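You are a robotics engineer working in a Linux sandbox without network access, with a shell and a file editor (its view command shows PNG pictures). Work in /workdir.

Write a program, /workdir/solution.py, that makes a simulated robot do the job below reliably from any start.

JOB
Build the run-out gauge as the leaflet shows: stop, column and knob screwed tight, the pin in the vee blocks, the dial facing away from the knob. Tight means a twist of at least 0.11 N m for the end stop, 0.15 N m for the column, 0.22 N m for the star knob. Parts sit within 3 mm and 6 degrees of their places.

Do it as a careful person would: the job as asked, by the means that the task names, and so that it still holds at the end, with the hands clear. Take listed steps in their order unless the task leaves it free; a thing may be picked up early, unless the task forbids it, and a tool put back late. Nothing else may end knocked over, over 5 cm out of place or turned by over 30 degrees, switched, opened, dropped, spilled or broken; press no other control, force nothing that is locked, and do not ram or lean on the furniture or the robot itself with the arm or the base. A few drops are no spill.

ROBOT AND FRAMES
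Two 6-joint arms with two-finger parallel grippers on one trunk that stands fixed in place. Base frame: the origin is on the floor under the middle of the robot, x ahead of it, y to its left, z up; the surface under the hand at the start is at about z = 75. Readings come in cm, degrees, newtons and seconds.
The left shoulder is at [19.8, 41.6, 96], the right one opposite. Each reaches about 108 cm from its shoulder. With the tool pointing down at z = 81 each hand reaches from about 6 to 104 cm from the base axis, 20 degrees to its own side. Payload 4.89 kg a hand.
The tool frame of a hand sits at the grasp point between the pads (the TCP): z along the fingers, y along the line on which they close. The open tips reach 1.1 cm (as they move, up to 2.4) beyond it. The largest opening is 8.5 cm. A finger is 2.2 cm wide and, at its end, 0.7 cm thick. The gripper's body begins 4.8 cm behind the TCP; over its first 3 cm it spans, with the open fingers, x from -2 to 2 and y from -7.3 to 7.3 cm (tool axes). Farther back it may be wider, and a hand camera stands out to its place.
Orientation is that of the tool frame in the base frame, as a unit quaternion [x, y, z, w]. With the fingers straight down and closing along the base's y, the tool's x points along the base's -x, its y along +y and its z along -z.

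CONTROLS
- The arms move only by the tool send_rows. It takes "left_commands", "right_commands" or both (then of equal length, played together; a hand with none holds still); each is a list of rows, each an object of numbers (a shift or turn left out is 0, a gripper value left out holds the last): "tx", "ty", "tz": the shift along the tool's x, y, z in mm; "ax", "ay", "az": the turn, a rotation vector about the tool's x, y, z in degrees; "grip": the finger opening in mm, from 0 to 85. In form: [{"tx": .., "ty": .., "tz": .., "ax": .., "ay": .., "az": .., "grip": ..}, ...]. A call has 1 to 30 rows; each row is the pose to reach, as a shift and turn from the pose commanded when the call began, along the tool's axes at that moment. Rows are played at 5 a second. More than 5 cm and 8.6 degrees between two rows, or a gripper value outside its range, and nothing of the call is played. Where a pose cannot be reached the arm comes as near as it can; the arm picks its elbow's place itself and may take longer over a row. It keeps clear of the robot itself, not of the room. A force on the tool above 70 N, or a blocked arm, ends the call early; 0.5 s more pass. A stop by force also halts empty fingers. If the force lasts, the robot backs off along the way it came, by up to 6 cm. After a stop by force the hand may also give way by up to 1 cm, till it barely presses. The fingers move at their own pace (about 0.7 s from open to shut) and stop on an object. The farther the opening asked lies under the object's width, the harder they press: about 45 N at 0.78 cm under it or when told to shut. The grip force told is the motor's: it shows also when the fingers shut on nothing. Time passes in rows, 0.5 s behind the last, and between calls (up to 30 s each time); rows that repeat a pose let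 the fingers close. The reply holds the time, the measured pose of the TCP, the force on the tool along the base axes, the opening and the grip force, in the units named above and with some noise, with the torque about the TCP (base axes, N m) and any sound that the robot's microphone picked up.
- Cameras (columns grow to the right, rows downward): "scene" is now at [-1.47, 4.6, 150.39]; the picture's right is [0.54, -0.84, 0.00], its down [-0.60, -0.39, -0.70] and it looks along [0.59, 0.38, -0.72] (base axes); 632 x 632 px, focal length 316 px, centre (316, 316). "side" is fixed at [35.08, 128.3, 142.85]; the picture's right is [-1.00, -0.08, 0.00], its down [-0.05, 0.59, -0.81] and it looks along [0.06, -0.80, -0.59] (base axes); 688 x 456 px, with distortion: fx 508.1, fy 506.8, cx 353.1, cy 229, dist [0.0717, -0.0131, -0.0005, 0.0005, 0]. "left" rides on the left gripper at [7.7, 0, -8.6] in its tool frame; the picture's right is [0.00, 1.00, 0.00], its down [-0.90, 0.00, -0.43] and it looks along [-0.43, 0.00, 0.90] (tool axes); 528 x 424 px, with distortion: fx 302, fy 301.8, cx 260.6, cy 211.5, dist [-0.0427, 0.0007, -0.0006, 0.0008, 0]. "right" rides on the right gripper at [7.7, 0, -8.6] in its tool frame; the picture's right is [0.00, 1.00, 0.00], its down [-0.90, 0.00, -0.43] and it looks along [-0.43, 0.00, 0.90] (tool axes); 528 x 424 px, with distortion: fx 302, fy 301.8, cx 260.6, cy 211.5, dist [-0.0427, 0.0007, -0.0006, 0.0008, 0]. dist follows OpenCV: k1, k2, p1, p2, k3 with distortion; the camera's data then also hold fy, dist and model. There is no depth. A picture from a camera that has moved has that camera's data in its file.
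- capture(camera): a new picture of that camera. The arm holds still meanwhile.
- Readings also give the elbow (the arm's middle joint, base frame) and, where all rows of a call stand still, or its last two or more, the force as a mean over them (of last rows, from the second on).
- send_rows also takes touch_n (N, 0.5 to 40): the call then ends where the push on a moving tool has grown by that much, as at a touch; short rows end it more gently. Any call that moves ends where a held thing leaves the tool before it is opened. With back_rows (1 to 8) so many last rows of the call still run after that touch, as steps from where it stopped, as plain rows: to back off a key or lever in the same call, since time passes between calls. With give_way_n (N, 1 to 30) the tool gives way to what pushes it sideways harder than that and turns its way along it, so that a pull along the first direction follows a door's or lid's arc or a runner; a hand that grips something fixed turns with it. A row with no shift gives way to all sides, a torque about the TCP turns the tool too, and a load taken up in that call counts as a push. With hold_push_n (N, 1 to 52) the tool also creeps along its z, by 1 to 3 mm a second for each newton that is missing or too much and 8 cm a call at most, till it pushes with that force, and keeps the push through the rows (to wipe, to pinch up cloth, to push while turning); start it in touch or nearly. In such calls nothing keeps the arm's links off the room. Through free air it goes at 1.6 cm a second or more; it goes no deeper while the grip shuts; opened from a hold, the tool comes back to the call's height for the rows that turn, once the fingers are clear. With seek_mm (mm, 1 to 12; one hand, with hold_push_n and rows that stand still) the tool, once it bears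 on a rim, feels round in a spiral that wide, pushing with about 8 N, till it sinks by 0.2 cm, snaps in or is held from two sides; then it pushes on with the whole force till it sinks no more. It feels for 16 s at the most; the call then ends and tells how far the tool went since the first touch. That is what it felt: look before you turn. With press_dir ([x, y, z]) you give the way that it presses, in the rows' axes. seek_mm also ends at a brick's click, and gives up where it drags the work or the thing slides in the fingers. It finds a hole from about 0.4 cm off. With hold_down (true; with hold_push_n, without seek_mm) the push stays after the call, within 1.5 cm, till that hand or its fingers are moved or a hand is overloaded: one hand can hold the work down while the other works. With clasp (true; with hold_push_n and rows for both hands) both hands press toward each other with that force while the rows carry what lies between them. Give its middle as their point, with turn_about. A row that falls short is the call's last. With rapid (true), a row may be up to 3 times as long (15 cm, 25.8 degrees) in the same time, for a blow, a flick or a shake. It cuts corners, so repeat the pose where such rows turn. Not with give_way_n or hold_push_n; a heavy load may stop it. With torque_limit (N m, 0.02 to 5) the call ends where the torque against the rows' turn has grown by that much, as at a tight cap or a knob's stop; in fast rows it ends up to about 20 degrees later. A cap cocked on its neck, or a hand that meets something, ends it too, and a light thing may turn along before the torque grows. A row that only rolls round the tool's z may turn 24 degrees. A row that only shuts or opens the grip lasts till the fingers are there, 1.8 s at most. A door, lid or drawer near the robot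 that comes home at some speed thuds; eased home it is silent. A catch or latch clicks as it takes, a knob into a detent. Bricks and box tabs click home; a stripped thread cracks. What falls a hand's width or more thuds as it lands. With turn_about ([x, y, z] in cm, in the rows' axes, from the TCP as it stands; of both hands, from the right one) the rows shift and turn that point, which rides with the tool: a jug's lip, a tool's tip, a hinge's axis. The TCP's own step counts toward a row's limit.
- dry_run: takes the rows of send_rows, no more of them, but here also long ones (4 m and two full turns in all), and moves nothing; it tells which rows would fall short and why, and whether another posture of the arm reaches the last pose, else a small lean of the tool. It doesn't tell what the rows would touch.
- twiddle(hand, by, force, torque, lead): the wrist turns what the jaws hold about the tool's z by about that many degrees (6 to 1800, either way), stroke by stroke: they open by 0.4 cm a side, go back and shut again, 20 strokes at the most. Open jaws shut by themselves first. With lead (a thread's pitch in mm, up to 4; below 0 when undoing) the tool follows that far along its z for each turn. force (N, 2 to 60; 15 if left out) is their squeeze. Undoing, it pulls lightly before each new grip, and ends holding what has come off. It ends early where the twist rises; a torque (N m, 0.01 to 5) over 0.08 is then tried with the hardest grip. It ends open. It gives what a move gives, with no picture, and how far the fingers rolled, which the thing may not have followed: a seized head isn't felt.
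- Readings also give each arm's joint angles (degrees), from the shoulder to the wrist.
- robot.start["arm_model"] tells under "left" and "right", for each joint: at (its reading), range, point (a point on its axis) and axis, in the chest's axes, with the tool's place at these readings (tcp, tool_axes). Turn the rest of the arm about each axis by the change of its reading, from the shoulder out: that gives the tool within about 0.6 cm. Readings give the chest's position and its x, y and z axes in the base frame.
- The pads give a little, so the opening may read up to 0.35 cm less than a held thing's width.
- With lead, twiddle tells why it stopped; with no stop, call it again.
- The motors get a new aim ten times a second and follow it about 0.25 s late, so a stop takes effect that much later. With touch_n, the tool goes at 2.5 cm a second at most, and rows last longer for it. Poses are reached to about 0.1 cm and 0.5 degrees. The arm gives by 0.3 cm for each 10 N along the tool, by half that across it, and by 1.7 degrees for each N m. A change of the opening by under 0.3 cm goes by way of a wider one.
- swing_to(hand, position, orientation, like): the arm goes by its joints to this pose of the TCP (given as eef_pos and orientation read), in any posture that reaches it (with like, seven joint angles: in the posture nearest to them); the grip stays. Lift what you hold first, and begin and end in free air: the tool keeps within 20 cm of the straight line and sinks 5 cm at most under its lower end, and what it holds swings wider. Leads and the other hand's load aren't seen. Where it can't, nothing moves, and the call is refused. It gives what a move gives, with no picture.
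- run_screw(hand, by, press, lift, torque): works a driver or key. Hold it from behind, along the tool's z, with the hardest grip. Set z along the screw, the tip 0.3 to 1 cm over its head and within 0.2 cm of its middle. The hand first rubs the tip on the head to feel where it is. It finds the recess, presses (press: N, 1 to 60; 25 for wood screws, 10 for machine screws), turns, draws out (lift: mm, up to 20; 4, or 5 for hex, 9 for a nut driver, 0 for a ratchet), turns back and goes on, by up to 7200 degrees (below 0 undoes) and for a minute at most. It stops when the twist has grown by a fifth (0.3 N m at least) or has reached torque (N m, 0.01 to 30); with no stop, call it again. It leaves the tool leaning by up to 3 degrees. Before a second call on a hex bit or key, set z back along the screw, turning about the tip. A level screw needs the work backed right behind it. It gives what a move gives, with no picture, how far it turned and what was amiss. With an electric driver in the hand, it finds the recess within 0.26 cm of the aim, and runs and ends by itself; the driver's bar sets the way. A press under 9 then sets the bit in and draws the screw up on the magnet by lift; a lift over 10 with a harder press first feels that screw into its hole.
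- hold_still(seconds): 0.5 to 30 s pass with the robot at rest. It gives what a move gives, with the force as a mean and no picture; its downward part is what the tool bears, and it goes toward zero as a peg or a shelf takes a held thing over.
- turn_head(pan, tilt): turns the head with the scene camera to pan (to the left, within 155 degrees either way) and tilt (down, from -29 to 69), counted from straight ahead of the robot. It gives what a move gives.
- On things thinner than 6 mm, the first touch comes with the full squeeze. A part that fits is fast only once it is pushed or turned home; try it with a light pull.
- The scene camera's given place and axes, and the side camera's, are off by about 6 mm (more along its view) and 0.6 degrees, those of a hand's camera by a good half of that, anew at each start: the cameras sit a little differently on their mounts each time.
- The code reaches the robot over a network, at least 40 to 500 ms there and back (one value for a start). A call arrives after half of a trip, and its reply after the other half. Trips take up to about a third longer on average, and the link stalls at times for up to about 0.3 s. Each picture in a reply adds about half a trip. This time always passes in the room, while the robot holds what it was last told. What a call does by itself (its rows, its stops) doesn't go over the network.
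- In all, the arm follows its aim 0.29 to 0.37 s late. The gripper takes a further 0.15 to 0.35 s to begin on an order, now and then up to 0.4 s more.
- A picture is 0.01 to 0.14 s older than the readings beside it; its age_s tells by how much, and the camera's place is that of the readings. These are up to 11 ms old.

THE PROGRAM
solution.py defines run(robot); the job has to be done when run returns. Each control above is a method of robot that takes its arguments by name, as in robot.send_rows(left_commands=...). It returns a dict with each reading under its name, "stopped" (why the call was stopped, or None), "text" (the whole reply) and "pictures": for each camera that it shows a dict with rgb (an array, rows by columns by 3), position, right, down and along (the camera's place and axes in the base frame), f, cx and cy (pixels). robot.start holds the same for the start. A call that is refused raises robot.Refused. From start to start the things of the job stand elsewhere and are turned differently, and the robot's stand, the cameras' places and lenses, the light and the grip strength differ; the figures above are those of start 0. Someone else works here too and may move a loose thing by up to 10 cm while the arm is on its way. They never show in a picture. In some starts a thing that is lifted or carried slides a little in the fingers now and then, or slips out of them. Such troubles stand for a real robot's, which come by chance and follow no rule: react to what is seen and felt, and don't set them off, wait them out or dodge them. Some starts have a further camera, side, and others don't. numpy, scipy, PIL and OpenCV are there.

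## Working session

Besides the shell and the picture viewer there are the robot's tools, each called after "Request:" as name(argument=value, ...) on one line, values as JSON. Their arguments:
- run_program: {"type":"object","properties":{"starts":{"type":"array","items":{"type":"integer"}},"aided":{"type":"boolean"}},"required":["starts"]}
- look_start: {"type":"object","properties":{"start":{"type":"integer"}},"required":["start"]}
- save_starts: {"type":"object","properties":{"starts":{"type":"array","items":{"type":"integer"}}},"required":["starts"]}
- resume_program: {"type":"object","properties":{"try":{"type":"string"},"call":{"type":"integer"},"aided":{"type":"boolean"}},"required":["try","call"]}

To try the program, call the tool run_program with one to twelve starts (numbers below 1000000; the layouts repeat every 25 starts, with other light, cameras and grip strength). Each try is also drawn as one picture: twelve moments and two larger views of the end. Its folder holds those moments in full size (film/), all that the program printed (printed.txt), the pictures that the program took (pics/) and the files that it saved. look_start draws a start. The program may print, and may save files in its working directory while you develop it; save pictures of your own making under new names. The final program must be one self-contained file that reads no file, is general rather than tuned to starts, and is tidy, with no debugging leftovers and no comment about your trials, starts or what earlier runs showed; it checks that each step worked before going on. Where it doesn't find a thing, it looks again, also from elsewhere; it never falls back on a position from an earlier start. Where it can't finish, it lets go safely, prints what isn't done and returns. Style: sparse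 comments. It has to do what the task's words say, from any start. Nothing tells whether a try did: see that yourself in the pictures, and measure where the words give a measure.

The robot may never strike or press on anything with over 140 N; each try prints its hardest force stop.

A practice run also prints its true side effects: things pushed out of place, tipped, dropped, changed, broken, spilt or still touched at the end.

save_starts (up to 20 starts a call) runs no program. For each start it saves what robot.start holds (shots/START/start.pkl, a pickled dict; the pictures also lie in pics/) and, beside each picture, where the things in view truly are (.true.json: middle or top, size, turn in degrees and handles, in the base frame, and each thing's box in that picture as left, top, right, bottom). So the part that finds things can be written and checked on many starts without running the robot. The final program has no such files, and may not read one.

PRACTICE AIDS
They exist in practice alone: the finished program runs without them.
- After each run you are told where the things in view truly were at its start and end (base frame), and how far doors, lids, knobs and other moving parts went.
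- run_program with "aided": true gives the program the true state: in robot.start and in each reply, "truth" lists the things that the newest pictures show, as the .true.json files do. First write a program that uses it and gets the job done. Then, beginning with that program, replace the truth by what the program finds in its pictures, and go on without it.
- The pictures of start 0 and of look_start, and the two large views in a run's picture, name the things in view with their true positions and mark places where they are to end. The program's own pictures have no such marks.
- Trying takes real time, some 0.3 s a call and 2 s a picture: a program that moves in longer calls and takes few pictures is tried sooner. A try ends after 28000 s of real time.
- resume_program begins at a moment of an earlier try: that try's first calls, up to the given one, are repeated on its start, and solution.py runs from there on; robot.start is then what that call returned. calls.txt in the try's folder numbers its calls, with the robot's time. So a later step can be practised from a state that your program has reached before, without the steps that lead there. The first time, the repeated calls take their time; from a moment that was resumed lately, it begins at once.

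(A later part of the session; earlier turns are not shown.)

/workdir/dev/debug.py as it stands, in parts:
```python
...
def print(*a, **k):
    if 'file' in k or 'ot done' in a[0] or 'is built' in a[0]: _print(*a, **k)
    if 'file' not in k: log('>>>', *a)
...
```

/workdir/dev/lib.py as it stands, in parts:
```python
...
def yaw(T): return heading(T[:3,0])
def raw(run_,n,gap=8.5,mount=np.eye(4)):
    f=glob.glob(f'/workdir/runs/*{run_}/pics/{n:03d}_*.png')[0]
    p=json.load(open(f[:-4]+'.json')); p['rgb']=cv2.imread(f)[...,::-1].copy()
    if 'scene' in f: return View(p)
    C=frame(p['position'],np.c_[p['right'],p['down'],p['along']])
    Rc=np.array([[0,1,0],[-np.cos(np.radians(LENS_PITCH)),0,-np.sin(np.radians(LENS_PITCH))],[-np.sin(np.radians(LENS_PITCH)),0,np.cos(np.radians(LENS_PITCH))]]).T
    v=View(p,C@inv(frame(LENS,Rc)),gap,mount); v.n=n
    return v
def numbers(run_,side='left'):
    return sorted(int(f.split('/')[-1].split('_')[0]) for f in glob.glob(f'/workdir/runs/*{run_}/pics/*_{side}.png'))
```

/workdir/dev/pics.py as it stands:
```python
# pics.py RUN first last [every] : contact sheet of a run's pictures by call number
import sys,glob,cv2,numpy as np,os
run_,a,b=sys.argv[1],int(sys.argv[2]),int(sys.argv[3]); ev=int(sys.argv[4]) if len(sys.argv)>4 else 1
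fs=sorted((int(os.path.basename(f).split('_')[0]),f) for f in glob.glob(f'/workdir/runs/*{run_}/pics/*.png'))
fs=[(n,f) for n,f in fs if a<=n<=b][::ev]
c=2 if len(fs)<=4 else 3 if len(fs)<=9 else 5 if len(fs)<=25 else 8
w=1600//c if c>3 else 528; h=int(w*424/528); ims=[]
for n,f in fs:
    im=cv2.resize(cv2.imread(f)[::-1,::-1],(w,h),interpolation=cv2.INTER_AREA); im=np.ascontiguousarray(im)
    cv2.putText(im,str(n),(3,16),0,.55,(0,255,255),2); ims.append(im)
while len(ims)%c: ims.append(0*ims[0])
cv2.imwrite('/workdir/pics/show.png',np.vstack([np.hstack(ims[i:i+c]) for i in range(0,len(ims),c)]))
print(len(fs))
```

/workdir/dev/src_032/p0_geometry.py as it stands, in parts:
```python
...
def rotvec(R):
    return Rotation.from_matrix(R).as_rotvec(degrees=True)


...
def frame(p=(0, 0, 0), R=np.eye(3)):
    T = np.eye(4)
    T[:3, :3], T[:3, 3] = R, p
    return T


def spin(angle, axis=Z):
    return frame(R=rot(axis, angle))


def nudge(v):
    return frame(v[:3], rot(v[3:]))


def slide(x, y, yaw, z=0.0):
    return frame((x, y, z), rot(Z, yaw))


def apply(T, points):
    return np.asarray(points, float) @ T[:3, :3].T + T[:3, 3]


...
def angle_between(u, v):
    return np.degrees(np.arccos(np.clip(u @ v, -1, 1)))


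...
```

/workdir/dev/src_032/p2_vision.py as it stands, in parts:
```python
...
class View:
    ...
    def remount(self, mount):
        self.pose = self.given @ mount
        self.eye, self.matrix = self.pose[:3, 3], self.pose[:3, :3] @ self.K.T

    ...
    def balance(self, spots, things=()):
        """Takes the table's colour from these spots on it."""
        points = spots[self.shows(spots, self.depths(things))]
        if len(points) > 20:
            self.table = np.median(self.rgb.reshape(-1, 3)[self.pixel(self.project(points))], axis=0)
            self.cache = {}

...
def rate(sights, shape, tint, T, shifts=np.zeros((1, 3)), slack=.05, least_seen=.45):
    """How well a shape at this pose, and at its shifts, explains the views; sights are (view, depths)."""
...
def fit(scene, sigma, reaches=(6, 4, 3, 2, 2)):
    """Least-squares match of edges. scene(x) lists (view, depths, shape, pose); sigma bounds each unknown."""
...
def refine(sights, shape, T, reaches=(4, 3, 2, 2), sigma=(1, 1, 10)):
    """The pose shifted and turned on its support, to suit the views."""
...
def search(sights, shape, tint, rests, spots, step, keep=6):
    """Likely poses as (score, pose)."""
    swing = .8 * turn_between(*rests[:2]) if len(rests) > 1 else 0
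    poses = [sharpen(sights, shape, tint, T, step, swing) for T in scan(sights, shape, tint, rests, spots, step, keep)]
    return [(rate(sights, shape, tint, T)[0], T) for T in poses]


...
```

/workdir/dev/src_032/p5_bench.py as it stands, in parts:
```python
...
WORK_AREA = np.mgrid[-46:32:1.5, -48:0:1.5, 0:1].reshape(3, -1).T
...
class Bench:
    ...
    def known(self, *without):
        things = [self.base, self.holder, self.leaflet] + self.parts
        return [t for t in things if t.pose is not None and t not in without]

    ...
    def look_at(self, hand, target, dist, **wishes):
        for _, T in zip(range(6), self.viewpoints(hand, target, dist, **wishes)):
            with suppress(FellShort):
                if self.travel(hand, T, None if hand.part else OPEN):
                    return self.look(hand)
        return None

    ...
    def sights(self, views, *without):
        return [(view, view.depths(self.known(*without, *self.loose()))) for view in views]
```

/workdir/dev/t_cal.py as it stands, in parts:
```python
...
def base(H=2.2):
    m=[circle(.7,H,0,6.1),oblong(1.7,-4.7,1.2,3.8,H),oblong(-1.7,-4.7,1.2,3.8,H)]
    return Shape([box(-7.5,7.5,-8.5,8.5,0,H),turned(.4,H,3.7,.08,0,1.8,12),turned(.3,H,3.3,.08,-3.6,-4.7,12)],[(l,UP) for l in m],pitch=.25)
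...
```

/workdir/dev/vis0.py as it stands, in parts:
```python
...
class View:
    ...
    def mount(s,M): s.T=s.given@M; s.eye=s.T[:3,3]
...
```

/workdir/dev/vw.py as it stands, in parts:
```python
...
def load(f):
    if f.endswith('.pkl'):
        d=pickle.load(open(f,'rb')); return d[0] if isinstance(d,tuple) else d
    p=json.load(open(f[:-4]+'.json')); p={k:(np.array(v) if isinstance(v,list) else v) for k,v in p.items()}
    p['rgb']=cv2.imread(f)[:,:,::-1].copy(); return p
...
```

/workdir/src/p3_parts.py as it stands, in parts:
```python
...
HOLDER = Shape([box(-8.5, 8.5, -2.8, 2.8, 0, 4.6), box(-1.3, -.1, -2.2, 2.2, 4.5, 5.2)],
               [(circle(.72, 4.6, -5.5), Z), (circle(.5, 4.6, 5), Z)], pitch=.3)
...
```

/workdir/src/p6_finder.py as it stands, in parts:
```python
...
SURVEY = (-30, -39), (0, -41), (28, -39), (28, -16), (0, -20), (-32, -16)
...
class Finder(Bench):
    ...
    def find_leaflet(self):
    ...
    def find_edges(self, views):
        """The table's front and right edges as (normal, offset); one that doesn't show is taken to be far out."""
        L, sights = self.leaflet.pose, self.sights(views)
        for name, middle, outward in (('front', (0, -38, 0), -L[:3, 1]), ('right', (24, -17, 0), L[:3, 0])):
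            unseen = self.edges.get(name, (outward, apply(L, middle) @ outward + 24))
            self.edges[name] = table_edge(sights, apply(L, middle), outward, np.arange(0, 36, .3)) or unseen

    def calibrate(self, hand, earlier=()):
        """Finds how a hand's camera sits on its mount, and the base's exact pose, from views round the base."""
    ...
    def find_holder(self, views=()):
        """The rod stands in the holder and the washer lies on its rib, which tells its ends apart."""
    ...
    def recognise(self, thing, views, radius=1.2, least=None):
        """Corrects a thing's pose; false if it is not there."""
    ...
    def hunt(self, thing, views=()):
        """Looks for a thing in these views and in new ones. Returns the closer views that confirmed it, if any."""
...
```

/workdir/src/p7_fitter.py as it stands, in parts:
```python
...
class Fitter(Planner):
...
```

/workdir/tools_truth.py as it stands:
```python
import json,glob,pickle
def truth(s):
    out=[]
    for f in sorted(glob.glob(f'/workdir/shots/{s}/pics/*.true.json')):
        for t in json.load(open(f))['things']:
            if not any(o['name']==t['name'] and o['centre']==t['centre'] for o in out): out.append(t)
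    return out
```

View /workdir/runs/032_start105/film.png

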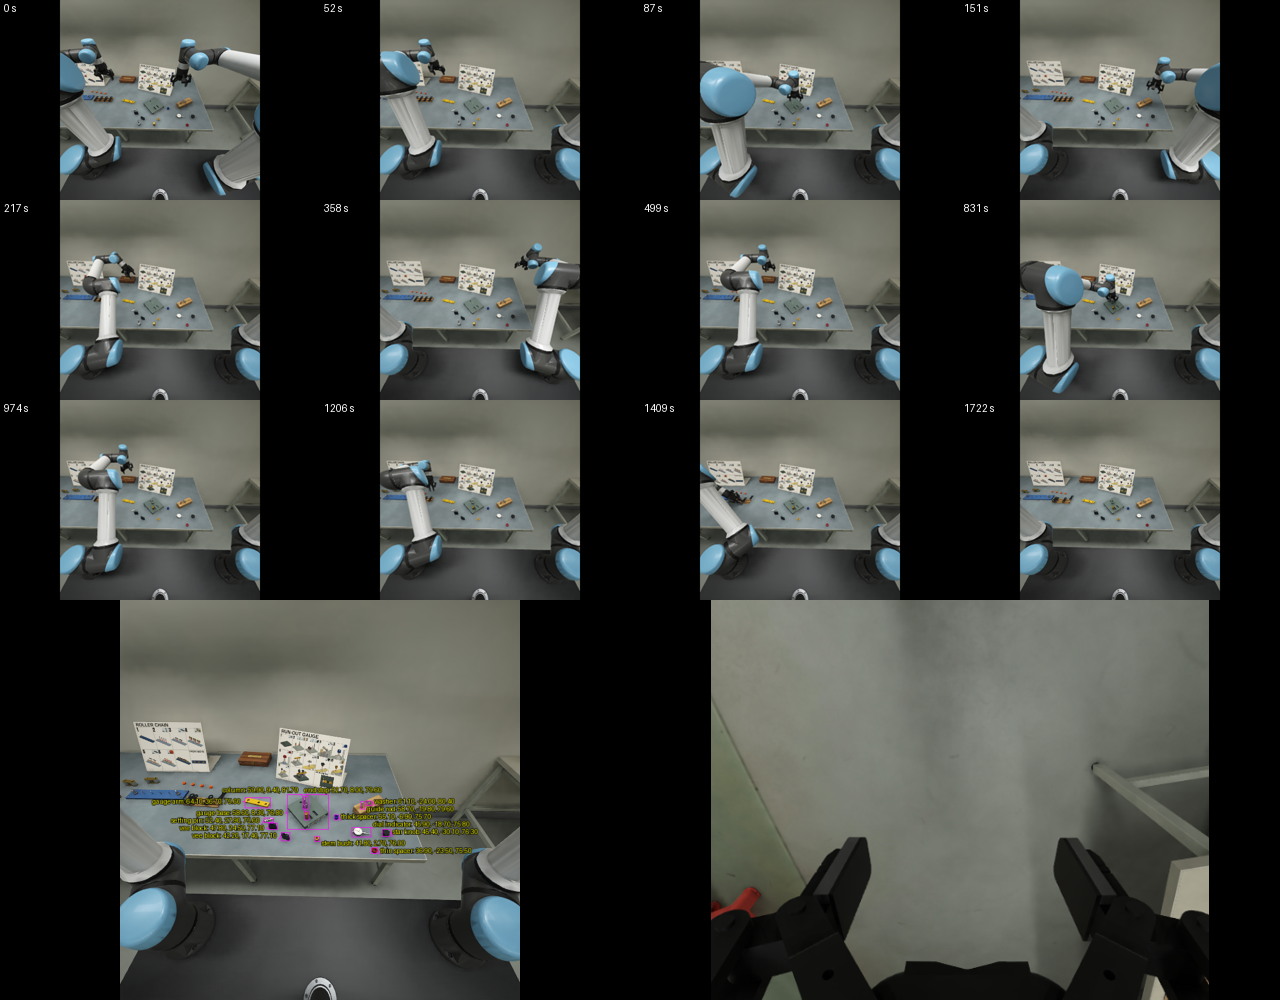

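View /workdir/pics/show.png

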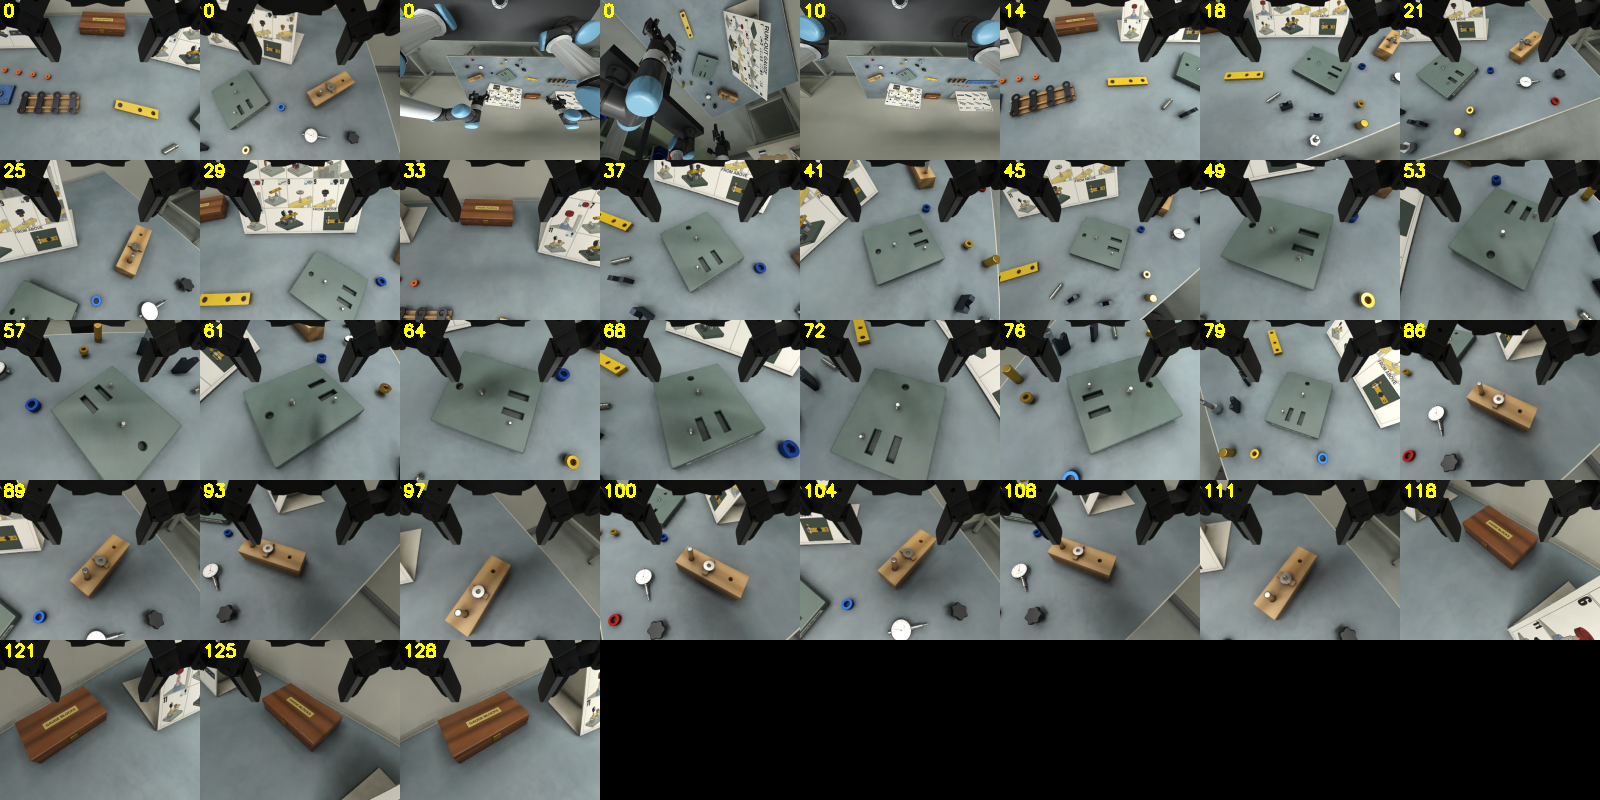

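```bash
cd /workdir && cat > /tmp/g.py <<'E'
exec(open('/workdir/dev/lib.py').read())
R='032_start105'
N=sorted(numbers(R)+numbers(R,'right')); N=[n for n in N if n]; print(numbers(R,'right')[:14])
class Rb: start={}
f=Fitter(Rb); f.rig.now={'head pan, tilt':(0,0)}
pic=json.load(open(f'/workdir/runs/{R}/pics/010_scene.json')); pic['rgb']=cv2.imread(f'/workdir/runs/{R}/pics/010_scene.png')[...,::-1].copy()
f.rig.picture=lambda c:pic
f.find_leaflet()
RN=set(numbers(R,'right'))
def V(n):
    v=raw(R,n,8.5,f.hands[n in RN].mount); v.balance(apply(f.leaflet.pose,WORK_AREA),f.known()); return v
Q=list(N)
f.look_at=lambda *a,**k: V(Q.pop(0))
def pp(T): return None if T is None else '(%.2f %.2f %.2f y%.0f t%.0f)'%(*T[:3,3],yaw(T),angle_between(T[:3,2],Z))
hand=f.hands[0]
views=[f.look_at() for _ in SURVEY]
f.recognise(f.leaflet,views,8); f.find_edges(views); print(f.edges, pp(f.leaflet.pose))
print(bool(f.hunt(f.base,views)), pp(f.base.pose))
av=f.calibrate(hand,views); f.recognise(f.leaflet,views,2); print(Q[:3])
pickle.dump((hand.mount,f.edges,[t.pose for t in [f.base,f.holder,f.leaflet]+f.parts]),open('/tmp/s105.pkl','wb'))
old=f.sweep
def sw(thing,views,*a):
    r=old(thing,views,*a); print([v.n for v in views],['%.2f %s'%(s,pp(T)) for s,T in sorted(r,key=lambda x:-x[0])[:3]]); return r
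f.sweep=sw
print(f.find_holder(av), pp(f.holder.pose))
T=frame((61.45,-24.55,75))@spin(-59)
for n in (21,25,86,89,93,97,100,104,108,111):
    S=f.sights([V(n)],f.holder); P=refine(S,HOLDER,T)
    print(n,pp(P),'%.2f'%rate(S,HOLDER,'wood',P)[0], '%.2f'%rate(S,HOLDER,'steel',P)[0], S[0][0].table)
E
time python3 /tmp/g.py; python3 dev/pics.py 032_start105 131 800 4
```

```text
[0, 86, 89, 93, 97, 100, 104, 108, 111, 138, 142, 145, 148, 152]
{'front': (array([-1.,  0.,  0.]), np.float64(-33.31059180250364)), 'right': (array([-0., -1.,  0.]), np.float64(45.338932053960065))} (88.85 7.40 75.00 y-107 t0)
True (58.60 8.52 75.00 y-52 t0)
[86, 89, 93]
[14] ['0.12 (64.03 69.71 75.00 y-102 t0)', '0.12 (65.04 64.63 75.00 y-88 t0)', '0.09 (64.91 64.15 75.00 y90 t0)']
[18] ['0.18 (61.26 -24.24 75.00 y-60 t0)', '0.15 (58.88 -18.87 75.00 y-54 t0)', '0.11 (61.24 -24.22 75.00 y120 t0)']
[86, 89] ['0.12 (61.33 -24.69 75.00 y-60 t0)', '0.09 (60.85 -24.22 75.00 y122 t0)', '0.07 (59.37 -21.35 75.00 y-59 t0)']
[18] ['0.15 (58.88 -18.87 75.00 y-54 t0)', '0.12 (58.34 -19.23 75.00 y121 t0)', '0.10 (56.48 -16.15 75.00 y-59 t0)']
[93, 97] ['0.16 (61.12 -24.20 75.00 y120 t0)', '0.15 (61.53 -24.95 75.00 y-60 t0)', '0.10 (59.39 -21.24 75.00 y-60 t0)']
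[18] ['0.12 (56.42 -15.95 75.00 y120 t0)', '0.10 (56.48 -16.15 75.00 y-59 t0)', '0.06 (61.75 -21.86 75.00 y130 t0)']
[21] ['0.13 (64.89 -30.76 75.00 y-61 t0)', '0.13 (64.86 -30.75 75.00 y119 t0)', '0.10 (59.26 -24.80 75.00 y105 t0)']
[25] ['0.25 (65.29 -31.03 75.00 y120 t0)', '0.22 (66.00 -32.23 75.00 y-60 t0)', '0.12 (56.99 -16.99 75.00 y-59 t0)']
[100, 104] ['0.19 (61.24 -24.54 75.00 y-60 t0)', '0.16 (60.80 -24.07 75.00 y122 t0)', '0.04 (59.41 -25.61 75.00 y-37 t0)']
[25] ['0.16 (63.90 -28.65 75.00 y-59 t0)', '0.12 (56.99 -16.99 75.00 y-59 t0)', '0.10 (63.85 -28.57 75.00 y121 t0)']
[108, 111] ['0.13 (61.38 -24.98 75.00 y-62 t0)', '0.12 (61.17 -24.29 75.00 y120 t0)', '0.10 (58.73 -20.20 75.00 y119 t0)']
[25] ['0.12 (56.99 -16.99 75.00 y-59 t0)', '0.10 (63.01 -21.58 75.00 y140 t0)', '0.07 (58.56 -24.58 75.00 y99 t0)']
[29] ['0.10 (100.25 40.40 75.00 y178 t0)', '0.09 (100.26 40.61 75.00 y-3 t0)', '0.09 (104.93 40.28 75.00 y-2 t0)']
[33] ['0.16 (96.18 40.97 75.00 y-5 t0)', '0.16 (100.05 43.10 75.00 y-94 t0)', '0.15 (98.97 40.71 75.00 y-5 t0)']
[118, 121] ['0.16 (100.28 46.34 75.00 y86 t0)', '0.15 (100.26 46.34 75.00 y-94 t0)', '0.13 (105.63 40.26 75.00 y176 t0)']
[33] ['0.16 (100.05 43.10 75.00 y-94 t0)', '0.15 (98.97 40.71 75.00 y-5 t0)', '0.13 (100.67 51.78 75.00 y-94 t0)']
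[125, 128] ['0.12 (100.28 46.32 75.00 y86 t0)', '0.12 (100.28 46.31 75.00 y-94 t0)', '0.10 (100.67 51.82 75.00 y86 t0)']
[33] ['0.15 (100.12 46.29 75.00 y-96 t0)', '0.13 (101.79 40.48 75.00 y-5 t0)', '0.13 (100.67 51.78 75.00 y-94 t0)']
[45] ['0.04 (63.63 34.71 75.00 y61 t0)', '0.03 (65.39 37.94 75.00 y50 t0)', '0.02 (65.44 37.73 75.00 y-121 t0)']
[49] []
[53] []
[57] ['0.07 (37.15 5.25 75.00 y-91 t0)', '0.04 (39.95 4.61 75.00 y-17 t0)', '0.03 (40.94 2.62 75.00 y4 t0)']
[61] ['0.06 (57.77 -14.97 75.00 y87 t0)', '0.05 (57.50 -16.08 75.00 y-57 t0)', '0.04 (57.28 -14.79 75.00 y121 t0)']
[64] []
[68] ['0.03 (62.33 29.28 75.00 y63 t0)']
[72] ['0.05 (63.57 28.50 75.00 y79 t0)', '0.02 (60.83 28.41 75.00 y163 t0)']
[76] ['0.05 (37.91 3.63 75.00 y-22 t0)', '0.02 (37.54 3.79 75.00 y157 t0)']
[79] ['0.11 (64.26 32.59 75.00 y75 t0)', '0.08 (65.80 38.33 75.00 y75 t0)', '0.05 (64.69 36.25 75.00 y-96 t0)']
[132] ['0.27 (61.76 -23.51 75.00 y-60 t0)', '0.17 (61.57 -22.60 75.00 y129 t0)', '0.08 (64.54 -20.53 75.00 y-9 t0)']
[138, 142] ['0.15 (61.32 -24.63 75.00 y-60 t0)', '0.14 (60.90 -24.15 75.00 y122 t0)', '0.08 (59.29 -21.36 75.00 y-58 t0)']
[132] ['0.15 (61.59 -22.32 75.00 y132 t0)', '0.13 (62.15 -21.60 75.00 y160 t0)', '0.12 (62.18 -22.48 75.00 y-61 t0)']
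[145] ['0.11 (59.76 -25.89 75.00 y-75 t0)', '0.09 (56.62 -17.26 75.00 y-60 t0)', '0.08 (57.36 -17.04 75.00 y107 t0)']
[148] ['0.07 (55.55 -17.97 75.00 y-39 t0)', '0.06 (55.65 -20.21 75.00 y5 t0)', '0.06 (58.81 -21.95 75.00 y133 t0)']
[152] ['0.12 (59.70 -25.87 75.00 y-75 t0)', '0.07 (57.29 -16.97 75.00 y107 t0)', '0.07 (59.42 -25.18 75.00 y103 t0)']
[155] ['0.09 (58.95 -21.42 75.00 y127 t0)', '0.08 (55.79 -18.17 75.00 y-39 t0)', '0.06 (55.63 -20.10 75.00 y3 t0)']
[158] ['0.05 (75.59 70.26 75.00 y81 t0)', '0.04 (77.94 68.82 75.00 y176 t0)', '0.04 (76.90 68.87 75.00 y-110 t0)']
[162] ['0.03 (69.51 50.96 75.00 y96 t0)', '0.03 (107.01 34.83 75.00 y69 t0)', '0.02 (107.54 37.30 75.00 y79 t0)']
[165] []
[171] ['0.10 (63.07 63.90 75.00 y-88 t0)', '0.08 (59.34 63.00 75.00 y106 t0)', '0.07 (63.13 63.69 75.00 y90 t0)']
[174] ['0.27 (100.32 46.29 75.00 y-94 t0)', '0.18 (100.24 45.95 75.00 y85 t0)', '0.13 (105.63 40.23 75.00 y-4 t0)']
[180, 185] ['0.21 (100.50 49.15 75.00 y-94 t0)', '0.18 (100.10 43.57 75.00 y-94 t0)', '0.12 (100.59 49.24 75.00 y92 t0)']
[174] ['0.15 (100.69 51.80 75.00 y86 t0)', '0.13 (105.64 40.22 75.00 y176 t0)', '0.07 (101.92 39.85 75.00 y-13 t0)']
[192, 198] ['0.15 (100.49 49.18 75.00 y-94 t0)', '0.12 (106.57 54.47 75.00 y176 t0)', '0.09 (100.30 46.61 75.00 y86 t0)']
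[174] ['0.14 (99.75 37.99 75.00 y86 t0)', '0.13 (105.64 40.22 75.00 y176 t0)', '0.08 (101.71 40.34 75.00 y173 t0)']
[201] ['0.14 (100.87 55.76 75.00 y-94 t0)', '0.11 (99.66 49.03 75.00 y-100 t0)', '0.10 (99.62 49.07 75.00 y80 t0)']
[205] ['0.12 (99.25 49.28 75.00 y85 t0)', '0.11 (100.02 54.93 75.00 y176 t0)', '0.10 (100.25 49.19 75.00 y-96 t0)']
[208] ['0.14 (101.83 40.52 75.00 y-4 t0)', '0.14 (105.53 40.27 75.00 y-4 t0)', '0.14 (105.56 39.96 75.00 y174 t0)']
[211] ['0.13 (100.05 55.34 75.00 y173 t0)', '0.09 (99.30 49.20 75.00 y86 t0)', '0.09 (99.89 40.37 75.00 y86 t0)']
[216] ['0.14 (59.34 -25.40 75.00 y-47 t0)', '0.12 (59.35 -24.85 75.00 y127 t0)', '0.07 (64.93 -24.50 75.00 y93 t0)']
[220] ['0.19 (66.17 65.33 75.00 y-84 t0)', '0.11 (65.98 65.74 75.00 y94 t0)', '0.08 (62.99 71.74 75.00 y-180 t0)']
[223, 227] ['0.09 (65.38 59.26 75.00 y-91 t0)', '0.08 (65.40 64.20 75.00 y-90 t0)', '0.07 (64.65 60.87 75.00 y84 t0)']
[220] ['0.12 (65.51 70.11 75.00 y-88 t0)', '0.10 (62.99 71.47 75.00 y-180 t0)', '0.05 (66.69 70.75 75.00 y76 t0)']
[230] ['0.16 (63.24 64.54 75.00 y-96 t0)', '0.12 (64.30 58.88 75.00 y-101 t0)', '0.07 (64.58 60.86 75.00 y86 t0)']
[233, 236] ['0.11 (65.02 64.11 75.00 y90 t0)', '0.09 (64.95 64.10 75.00 y-88 t0)', '0.09 (65.06 59.30 75.00 y-91 t0)']
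[230] ['0.12 (64.30 58.88 75.00 y-101 t0)', '0.07 (64.58 60.86 75.00 y86 t0)', '0.06 (63.92 69.86 75.00 y-102 t0)']
[239] ['0.10 (65.20 60.59 75.00 y90 t0)', '0.07 (64.26 68.41 75.00 y103 t0)', '0.07 (64.93 59.01 75.00 y-93 t0)']
[243] ['0.11 (66.06 72.31 75.00 y82 t0)', '0.10 (65.59 68.78 75.00 y88 t0)', '0.09 (65.64 68.91 75.00 y-92 t0)']
[246] []
[249] ['0.04 (58.23 30.52 75.00 y22 t0)', '0.04 (59.79 28.52 75.00 y63 t0)', '0.03 (58.23 30.50 75.00 y-158 t0)']
[252] ['0.09 (61.87 30.56 75.00 y74 t0)', '0.08 (63.13 38.58 75.00 y-104 t0)', '0.07 (62.51 36.05 75.00 y76 t0)']
[255] ['0.19 (105.50 40.18 75.00 y176 t0)', '0.16 (99.79 39.09 75.00 y86 t0)', '0.16 (105.57 40.18 75.00 y-4 t0)']
[259, 262] ['0.21 (100.25 46.46 75.00 y-94 t0)', '0.20 (100.25 46.44 75.00 y86 t0)', '0.11 (99.69 38.90 75.00 y86 t0)']
[255] ['0.16 (99.79 39.09 75.00 y86 t0)', '0.14 (103.05 40.35 75.00 y-4 t0)', '0.06 (103.20 43.91 75.00 y59 t0)']
[266, 278] []
[255] ['0.08 (108.38 40.00 75.00 y-4 t0)', '0.07 (108.66 39.99 75.00 y176 t0)', '0.06 (103.20 43.91 75.00 y59 t0)']
[293] ['0.03 (52.46 7.66 77.50 y-44 t0)', '0.02 (52.44 8.52 77.50 y51 t0)', '0.02 (52.78 7.78 77.50 y157 t0)']
[296] []
[304] []
[319] []
[322] ['0.13 (106.58 54.29 75.00 y176 t0)', '0.10 (106.57 54.21 75.00 y-5 t0)', '0.07 (105.99 46.57 75.00 y178 t0)']
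[325] ['0.09 (100.97 56.73 75.00 y86 t0)', '0.09 (100.00 48.88 75.00 y83 t0)', '0.08 (100.87 55.33 75.00 y-94 t0)']
[328] ['0.17 (106.58 54.43 75.00 y176 t0)', '0.13 (100.05 49.21 75.00 y89 t0)', '0.12 (100.01 54.88 75.00 y176 t0)']
[331, 334] ['0.18 (100.29 46.33 75.00 y86 t0)', '0.16 (100.29 46.33 75.00 y-94 t0)', '0.09 (100.90 55.35 75.00 y-94 t0)']
[328] ['0.13 (97.08 55.07 75.00 y-4 t0)', '0.13 (100.05 49.21 75.00 y89 t0)', '0.12 (100.01 54.88 75.00 y176 t0)']
[337] ['0.12 (100.07 49.23 75.00 y90 t0)', '0.12 (100.00 54.90 75.00 y176 t0)', '0.11 (99.99 54.90 75.00 y-4 t0)']
[341] ['0.18 (101.02 56.27 75.00 y-94 t0)', '0.15 (97.27 55.08 75.00 y-4 t0)', '0.14 (100.06 54.88 75.00 y176 t0)']
[344, 347] ['0.17 (100.29 46.37 75.00 y-94 t0)', '0.15 (100.29 46.37 75.00 y86 t0)', '0.12 (100.98 56.36 75.00 y-94 t0)']
[341] ['0.15 (97.27 55.08 75.00 y-4 t0)', '0.12 (100.08 49.17 75.00 y-91 t0)', '0.11 (99.89 49.21 75.00 y91 t0)']
[350, 353] ['0.16 (100.44 49.04 75.00 y86 t0)', '0.15 (100.44 49.03 75.00 y-94 t0)', '0.06 (106.52 54.30 75.00 y176 t0)']
[341] ['0.12 (100.08 49.17 75.00 y-91 t0)', '0.10 (100.05 49.07 75.00 y82 t0)', '0.05 (103.96 50.44 75.00 y-66 t0)']
False None
21 (61.23 -24.42 75.00 y-59 t0) 0.34 0.09 [131.94 143.91 145.03]
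25 (61.41 -24.43 75.00 y-59 t0) 0.42 0.15 [124.25 134.91 135.58]
86 (61.33 -24.77 75.00 y-60 t0) 0.12 0.03 [136.17 145.69 145.2 ]
89 (61.68 -24.49 75.00 y-59 t0) 0.17 0.05 [128.21 137.36 137.18]
93 (61.20 -24.51 75.00 y-60 t0) 0.14 0.03 [119.24 127.41 126.89]
97 (61.37 -24.57 75.00 y-60 t0) 0.18 0.07 [123.32 131.83 129.99]
100 (61.41 -24.88 75.00 y-60 t0) 0.24 0.07 [136.28 145.32 145.41]
104 (61.56 -24.35 75.00 y-59 t0) 0.17 0.04 [131.17 140.51 140.66]
108 (61.14 -24.45 75.00 y-60 t0) 0.15 0.03 [130.77 139.79 139.67]
111 (61.35 -24.57 75.00 y-59 t0) 0.15 0.05 [133.04 141.65 140.58]
39
real	0m33.351s
user	0m33.057s
sys	0m0.546s
```

View /workdir/pics/show.png

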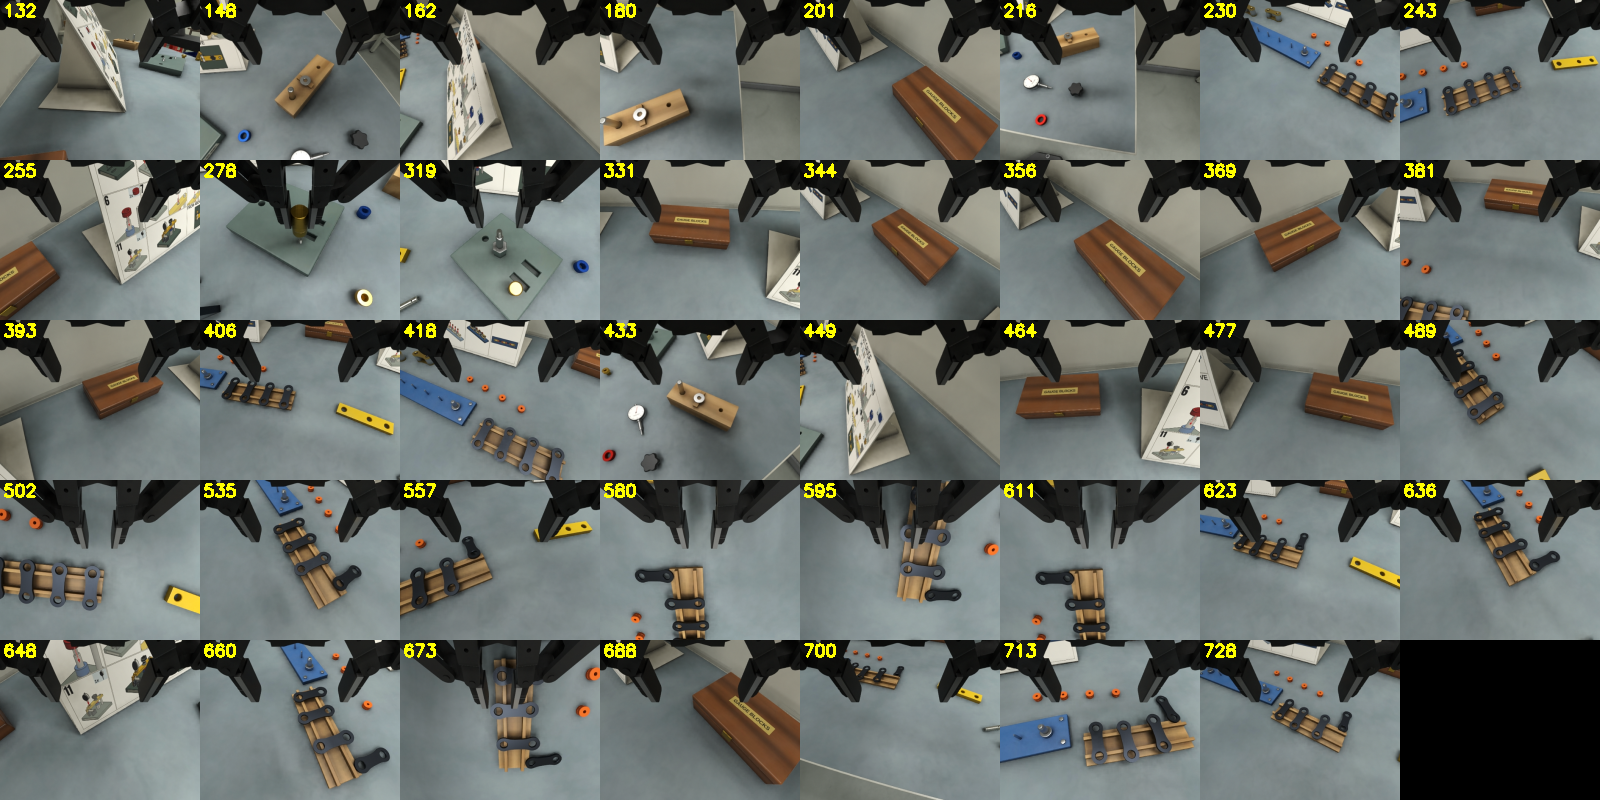

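```bash
cd /workdir && cat > /tmp/h.py <<'E'
exec(open('/workdir/dev/lib.py').read())
R='032_start105'
class Rb: start={}
f=Fitter(Rb); mount,f.edges,poses=pickle.load(open('/tmp/s105.pkl','rb'))
for t,P in zip([f.base,f.holder,f.leaflet]+f.parts,poses): t.pose=P
def V(n,m=np.eye(4)):
    v=raw(R,n,8.5,m); v.balance(apply(f.leaflet.pose,WORK_AREA),f.known()); return v
T=frame((61.4,-24.5,75))@spin(-59)
views=[V(n) for n in (86,89,93,97,100,104,108,111)]; S=f.sights(views,f.holder)
print('slack',[[round(rate(S[k:k+2],HOLDER,'wood',refine(S[k:k+2],HOLDER,T),slack=s)[0],2) for s in (.05,.1,.2,.3)] for k in (0,2,4,6)])
def scene(x):
    for v in views: v.remount(nudge(x[3:]))
    return [(v,d,HOLDER,T@slide(*x[:3])) for v,d in S]
x=fit(scene,[1,1,3,.4,.4,.4,.5,.5,.5],(8,6,4,3,2,2)); P=scene(x)[0][3]; print(x,'left mount',mount[:3,3],rotvec(mount[:3,:3]))
print([round(rate(S[k:k+2],HOLDER,'wood',refine(S[k:k+2],HOLDER,P))[0],2) for k in (0,2,4,6)])
E
python3 /tmp/h.py; python3 - <<'E'
import glob,re
for name in ('base','parts holder'):
    out=[]
    for fn in sorted(glob.glob('/workdir/runs/0[12]*/log.txt')):
        side={};cal=set();last=None
        for l in open(fn):
            m=re.search(r'  view (\d+) (\w+)',l)
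            if m: side[int(m[1])]=m[2]
            m=re.search(r'CAL (\w+)',l)
            if m: cal.add(m[1])
            m=re.search(r'sweep %s \[(\d+), (\d+)\] \[.([\d.]+)'%name,l)
            if m: last=(float(m[3]),all(side[int(k)] in cal for k in m.groups()[:2]))
            m=re.search(r'inspect %s .*(True|False)'%name,l)
            if m and last: out.append((*last,m[1]=='True',fn.split('/')[-2])); last=None
    for c in (False,True):
        print(name,'calibrated' if c else 'raw',' '.join('%.2f%s'%(s,'' if ok else 'x') for s,k,ok,r in sorted(out) if k==c))
E
grep -h "CAL" runs/0[12]*/log.txt | awk '{print}' | sed 's/.*CAL//' | cut -c1-60 | awk 'NR%6==0' | head -20
```

```text
slack [[np.float64(0.13), np.float64(0.17), np.float64(0.26), np.float64(0.35)], [np.float64(0.13), np.float64(0.17), np.float64(0.24), np.float64(0.31)], [np.float64(0.2), np.float64(0.21), np.float64(0.28), np.float64(0.35)], [np.float64(0.1), np.float64(0.16), np.float64(0.24), np.float64(0.32)]]
[ 0.07  0.08 -0.39 -0.27  0.51 -1.5   0.33 -0.01 -0.18] left mount [-0.2   0.09 -0.22] [ 0.13  0.12 -0.08]
[np.float64(0.46), np.float64(0.54), np.float64(0.51), np.float64(0.5)]
base raw 0.05x 0.11x 0.12x 0.14x 0.15x 0.15x 0.16x 0.16x 0.16x 0.16x 0.17x 0.17x 0.18x 0.18x 0.18x 0.19x 0.19x 0.19x 0.19x 0.21x 0.23 0.23 0.23 0.23 0.23 0.24 0.24 0.24 0.25 0.25 0.25 0.26 0.26 0.26 0.27 0.27 0.27 0.28 0.28 0.28 0.29 0.30 0.30 0.30 0.31 0.31 0.34 0.34 0.35 0.35 0.37 0.37 0.37 0.37 0.38 0.38 0.39 0.39 0.41 0.42 0.45 0.49 0.50 0.51
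base calibrated 
parts holder raw 0.14x 0.15x 0.15x 0.16x 0.16x 0.16x 0.18x 0.18x 0.19x 0.19x 0.19x 0.19x 0.20x 0.21x 0.21x 0.22 0.22 0.23 0.23 0.24 0.24 0.27 0.27 0.28 0.29 0.30 0.33 0.34
parts holder calibrated 0.04x 0.04x 0.06x 0.06x 0.06x 0.07x 0.08x 0.09x 0.09x 0.09x 0.09x 0.10x 0.10x 0.10x 0.10x 0.10x 0.10x 0.10x 0.11x 0.11x 0.11x 0.11x 0.11x 0.11x 0.11x 0.11x 0.11x 0.11x 0.11x 0.11x 0.11x 0.11x 0.11x 0.11x 0.11x 0.12x 0.12x 0.12x 0.12x 0.12x 0.12x 0.12x 0.12x 0.12x 0.12x 0.12x 0.12x 0.12x 0.12x 0.12x 0.12x 0.12x 0.12x 0.12x 0.12x 0.12x 0.12x 0.12x 0.13x 0.13x 0.13x 0.13x 0.13x 0.13x 0.13x 0.14x 0.14x 0.14x 0.14x 0.14x 0.14x 0.14x 0.14x 0.14x 0.14x 0.14x 0.14x 0.14x 0.14x 0.15x 0.15x 0.15x 0.15x 0.15x 0.15x 0.15x 0.15x 0.15x 0.16x 0.16x 0.16x 0.16x 0.17x 0.17x 0.17x 0.18x 0.19x 0.19x 0.28 0.30 0.31 0.32 0.32 0.32 0.33 0.34 0.36 0.36 0.36 0.37 0.37 0.38 0.39 0.39 0.40 0.40 0.41 0.41 0.41 0.42 0.43 0.44 0.47 0.48 0.49 0.49 0.49 0.50 0.51 0.51 0.51 0.54 0.54 0.55
 right 8 [ 0.18 -0.05  0.16] [ 0.08 -0.32  0.32] (58.59 8.30
 left 8 [-0.41 -0.02 -0.21] [ 0.2   0.19 -0.48] (58.67 8.29 
 right 8 [-0.01  0.2  -0.6 ] [0.38 0.13 0.05] (75.01 9.29 74
 right 8 [-0.26  0.18 -0.12] [-0.36  0.21 -0.13] (70.26 -9.3
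 left 10 [-0.1   0.22  0.2 ] [-0.1  -0.24  0.39] (75.51 1.12
 left 16 [-0.17  0.25  0.1 ] [ 0.25  0.21 -0.11] (53.59 45.6
 right 16 [-0.04 -0.01 -0.12] [-0.04 -0.16  0.2 ] (75.43 1.1
 right 16 [ 0.24 -0.1   0.67] [ 0.36  0.1  -0.4 ] (75.34 -22
 right 10 [0.13 0.07 0.59] [-0.06 -0.23  0.13] (53.57 45.57 
 left 16 [ 0.16 -0.08  0.38] [-0.05 -0.1  -0.14] (81.72 -5.9
 left 10 [-0.17 -0.1   1.01] [ 0.41  0.03 -0.12] (67.80 -4.2
 left 16 [-0.32 -0.14 -0.21] [ 0.21  0.12 -0.41] (39.66 46.3
 right 16 [-0.18  0.31 -0.49] [ 0.2  -0.08  0.08] (77.52 -2.
 left 16 [-0.01  0.02 -0.16] [0.19 0.16 0.1 ] (42.91 44.69 7
 left 10 [-0.1  -0.14  0.31] [ 0.44 -0.7  -0.2 ] (69.01 -3.9
 left 10 [ 0.23 -0.07 -0.67] [-0.02 -0.04 -0.07] (68.31 -0.0
 left 16 [-0.1  -0.2   0.23] [-0.33  0.09 -0.19] (48.23 43.4
 left 16 [0.09 0.1  0.16] [-0.09 -0.36  0.16] (50.16 37.79 7
```

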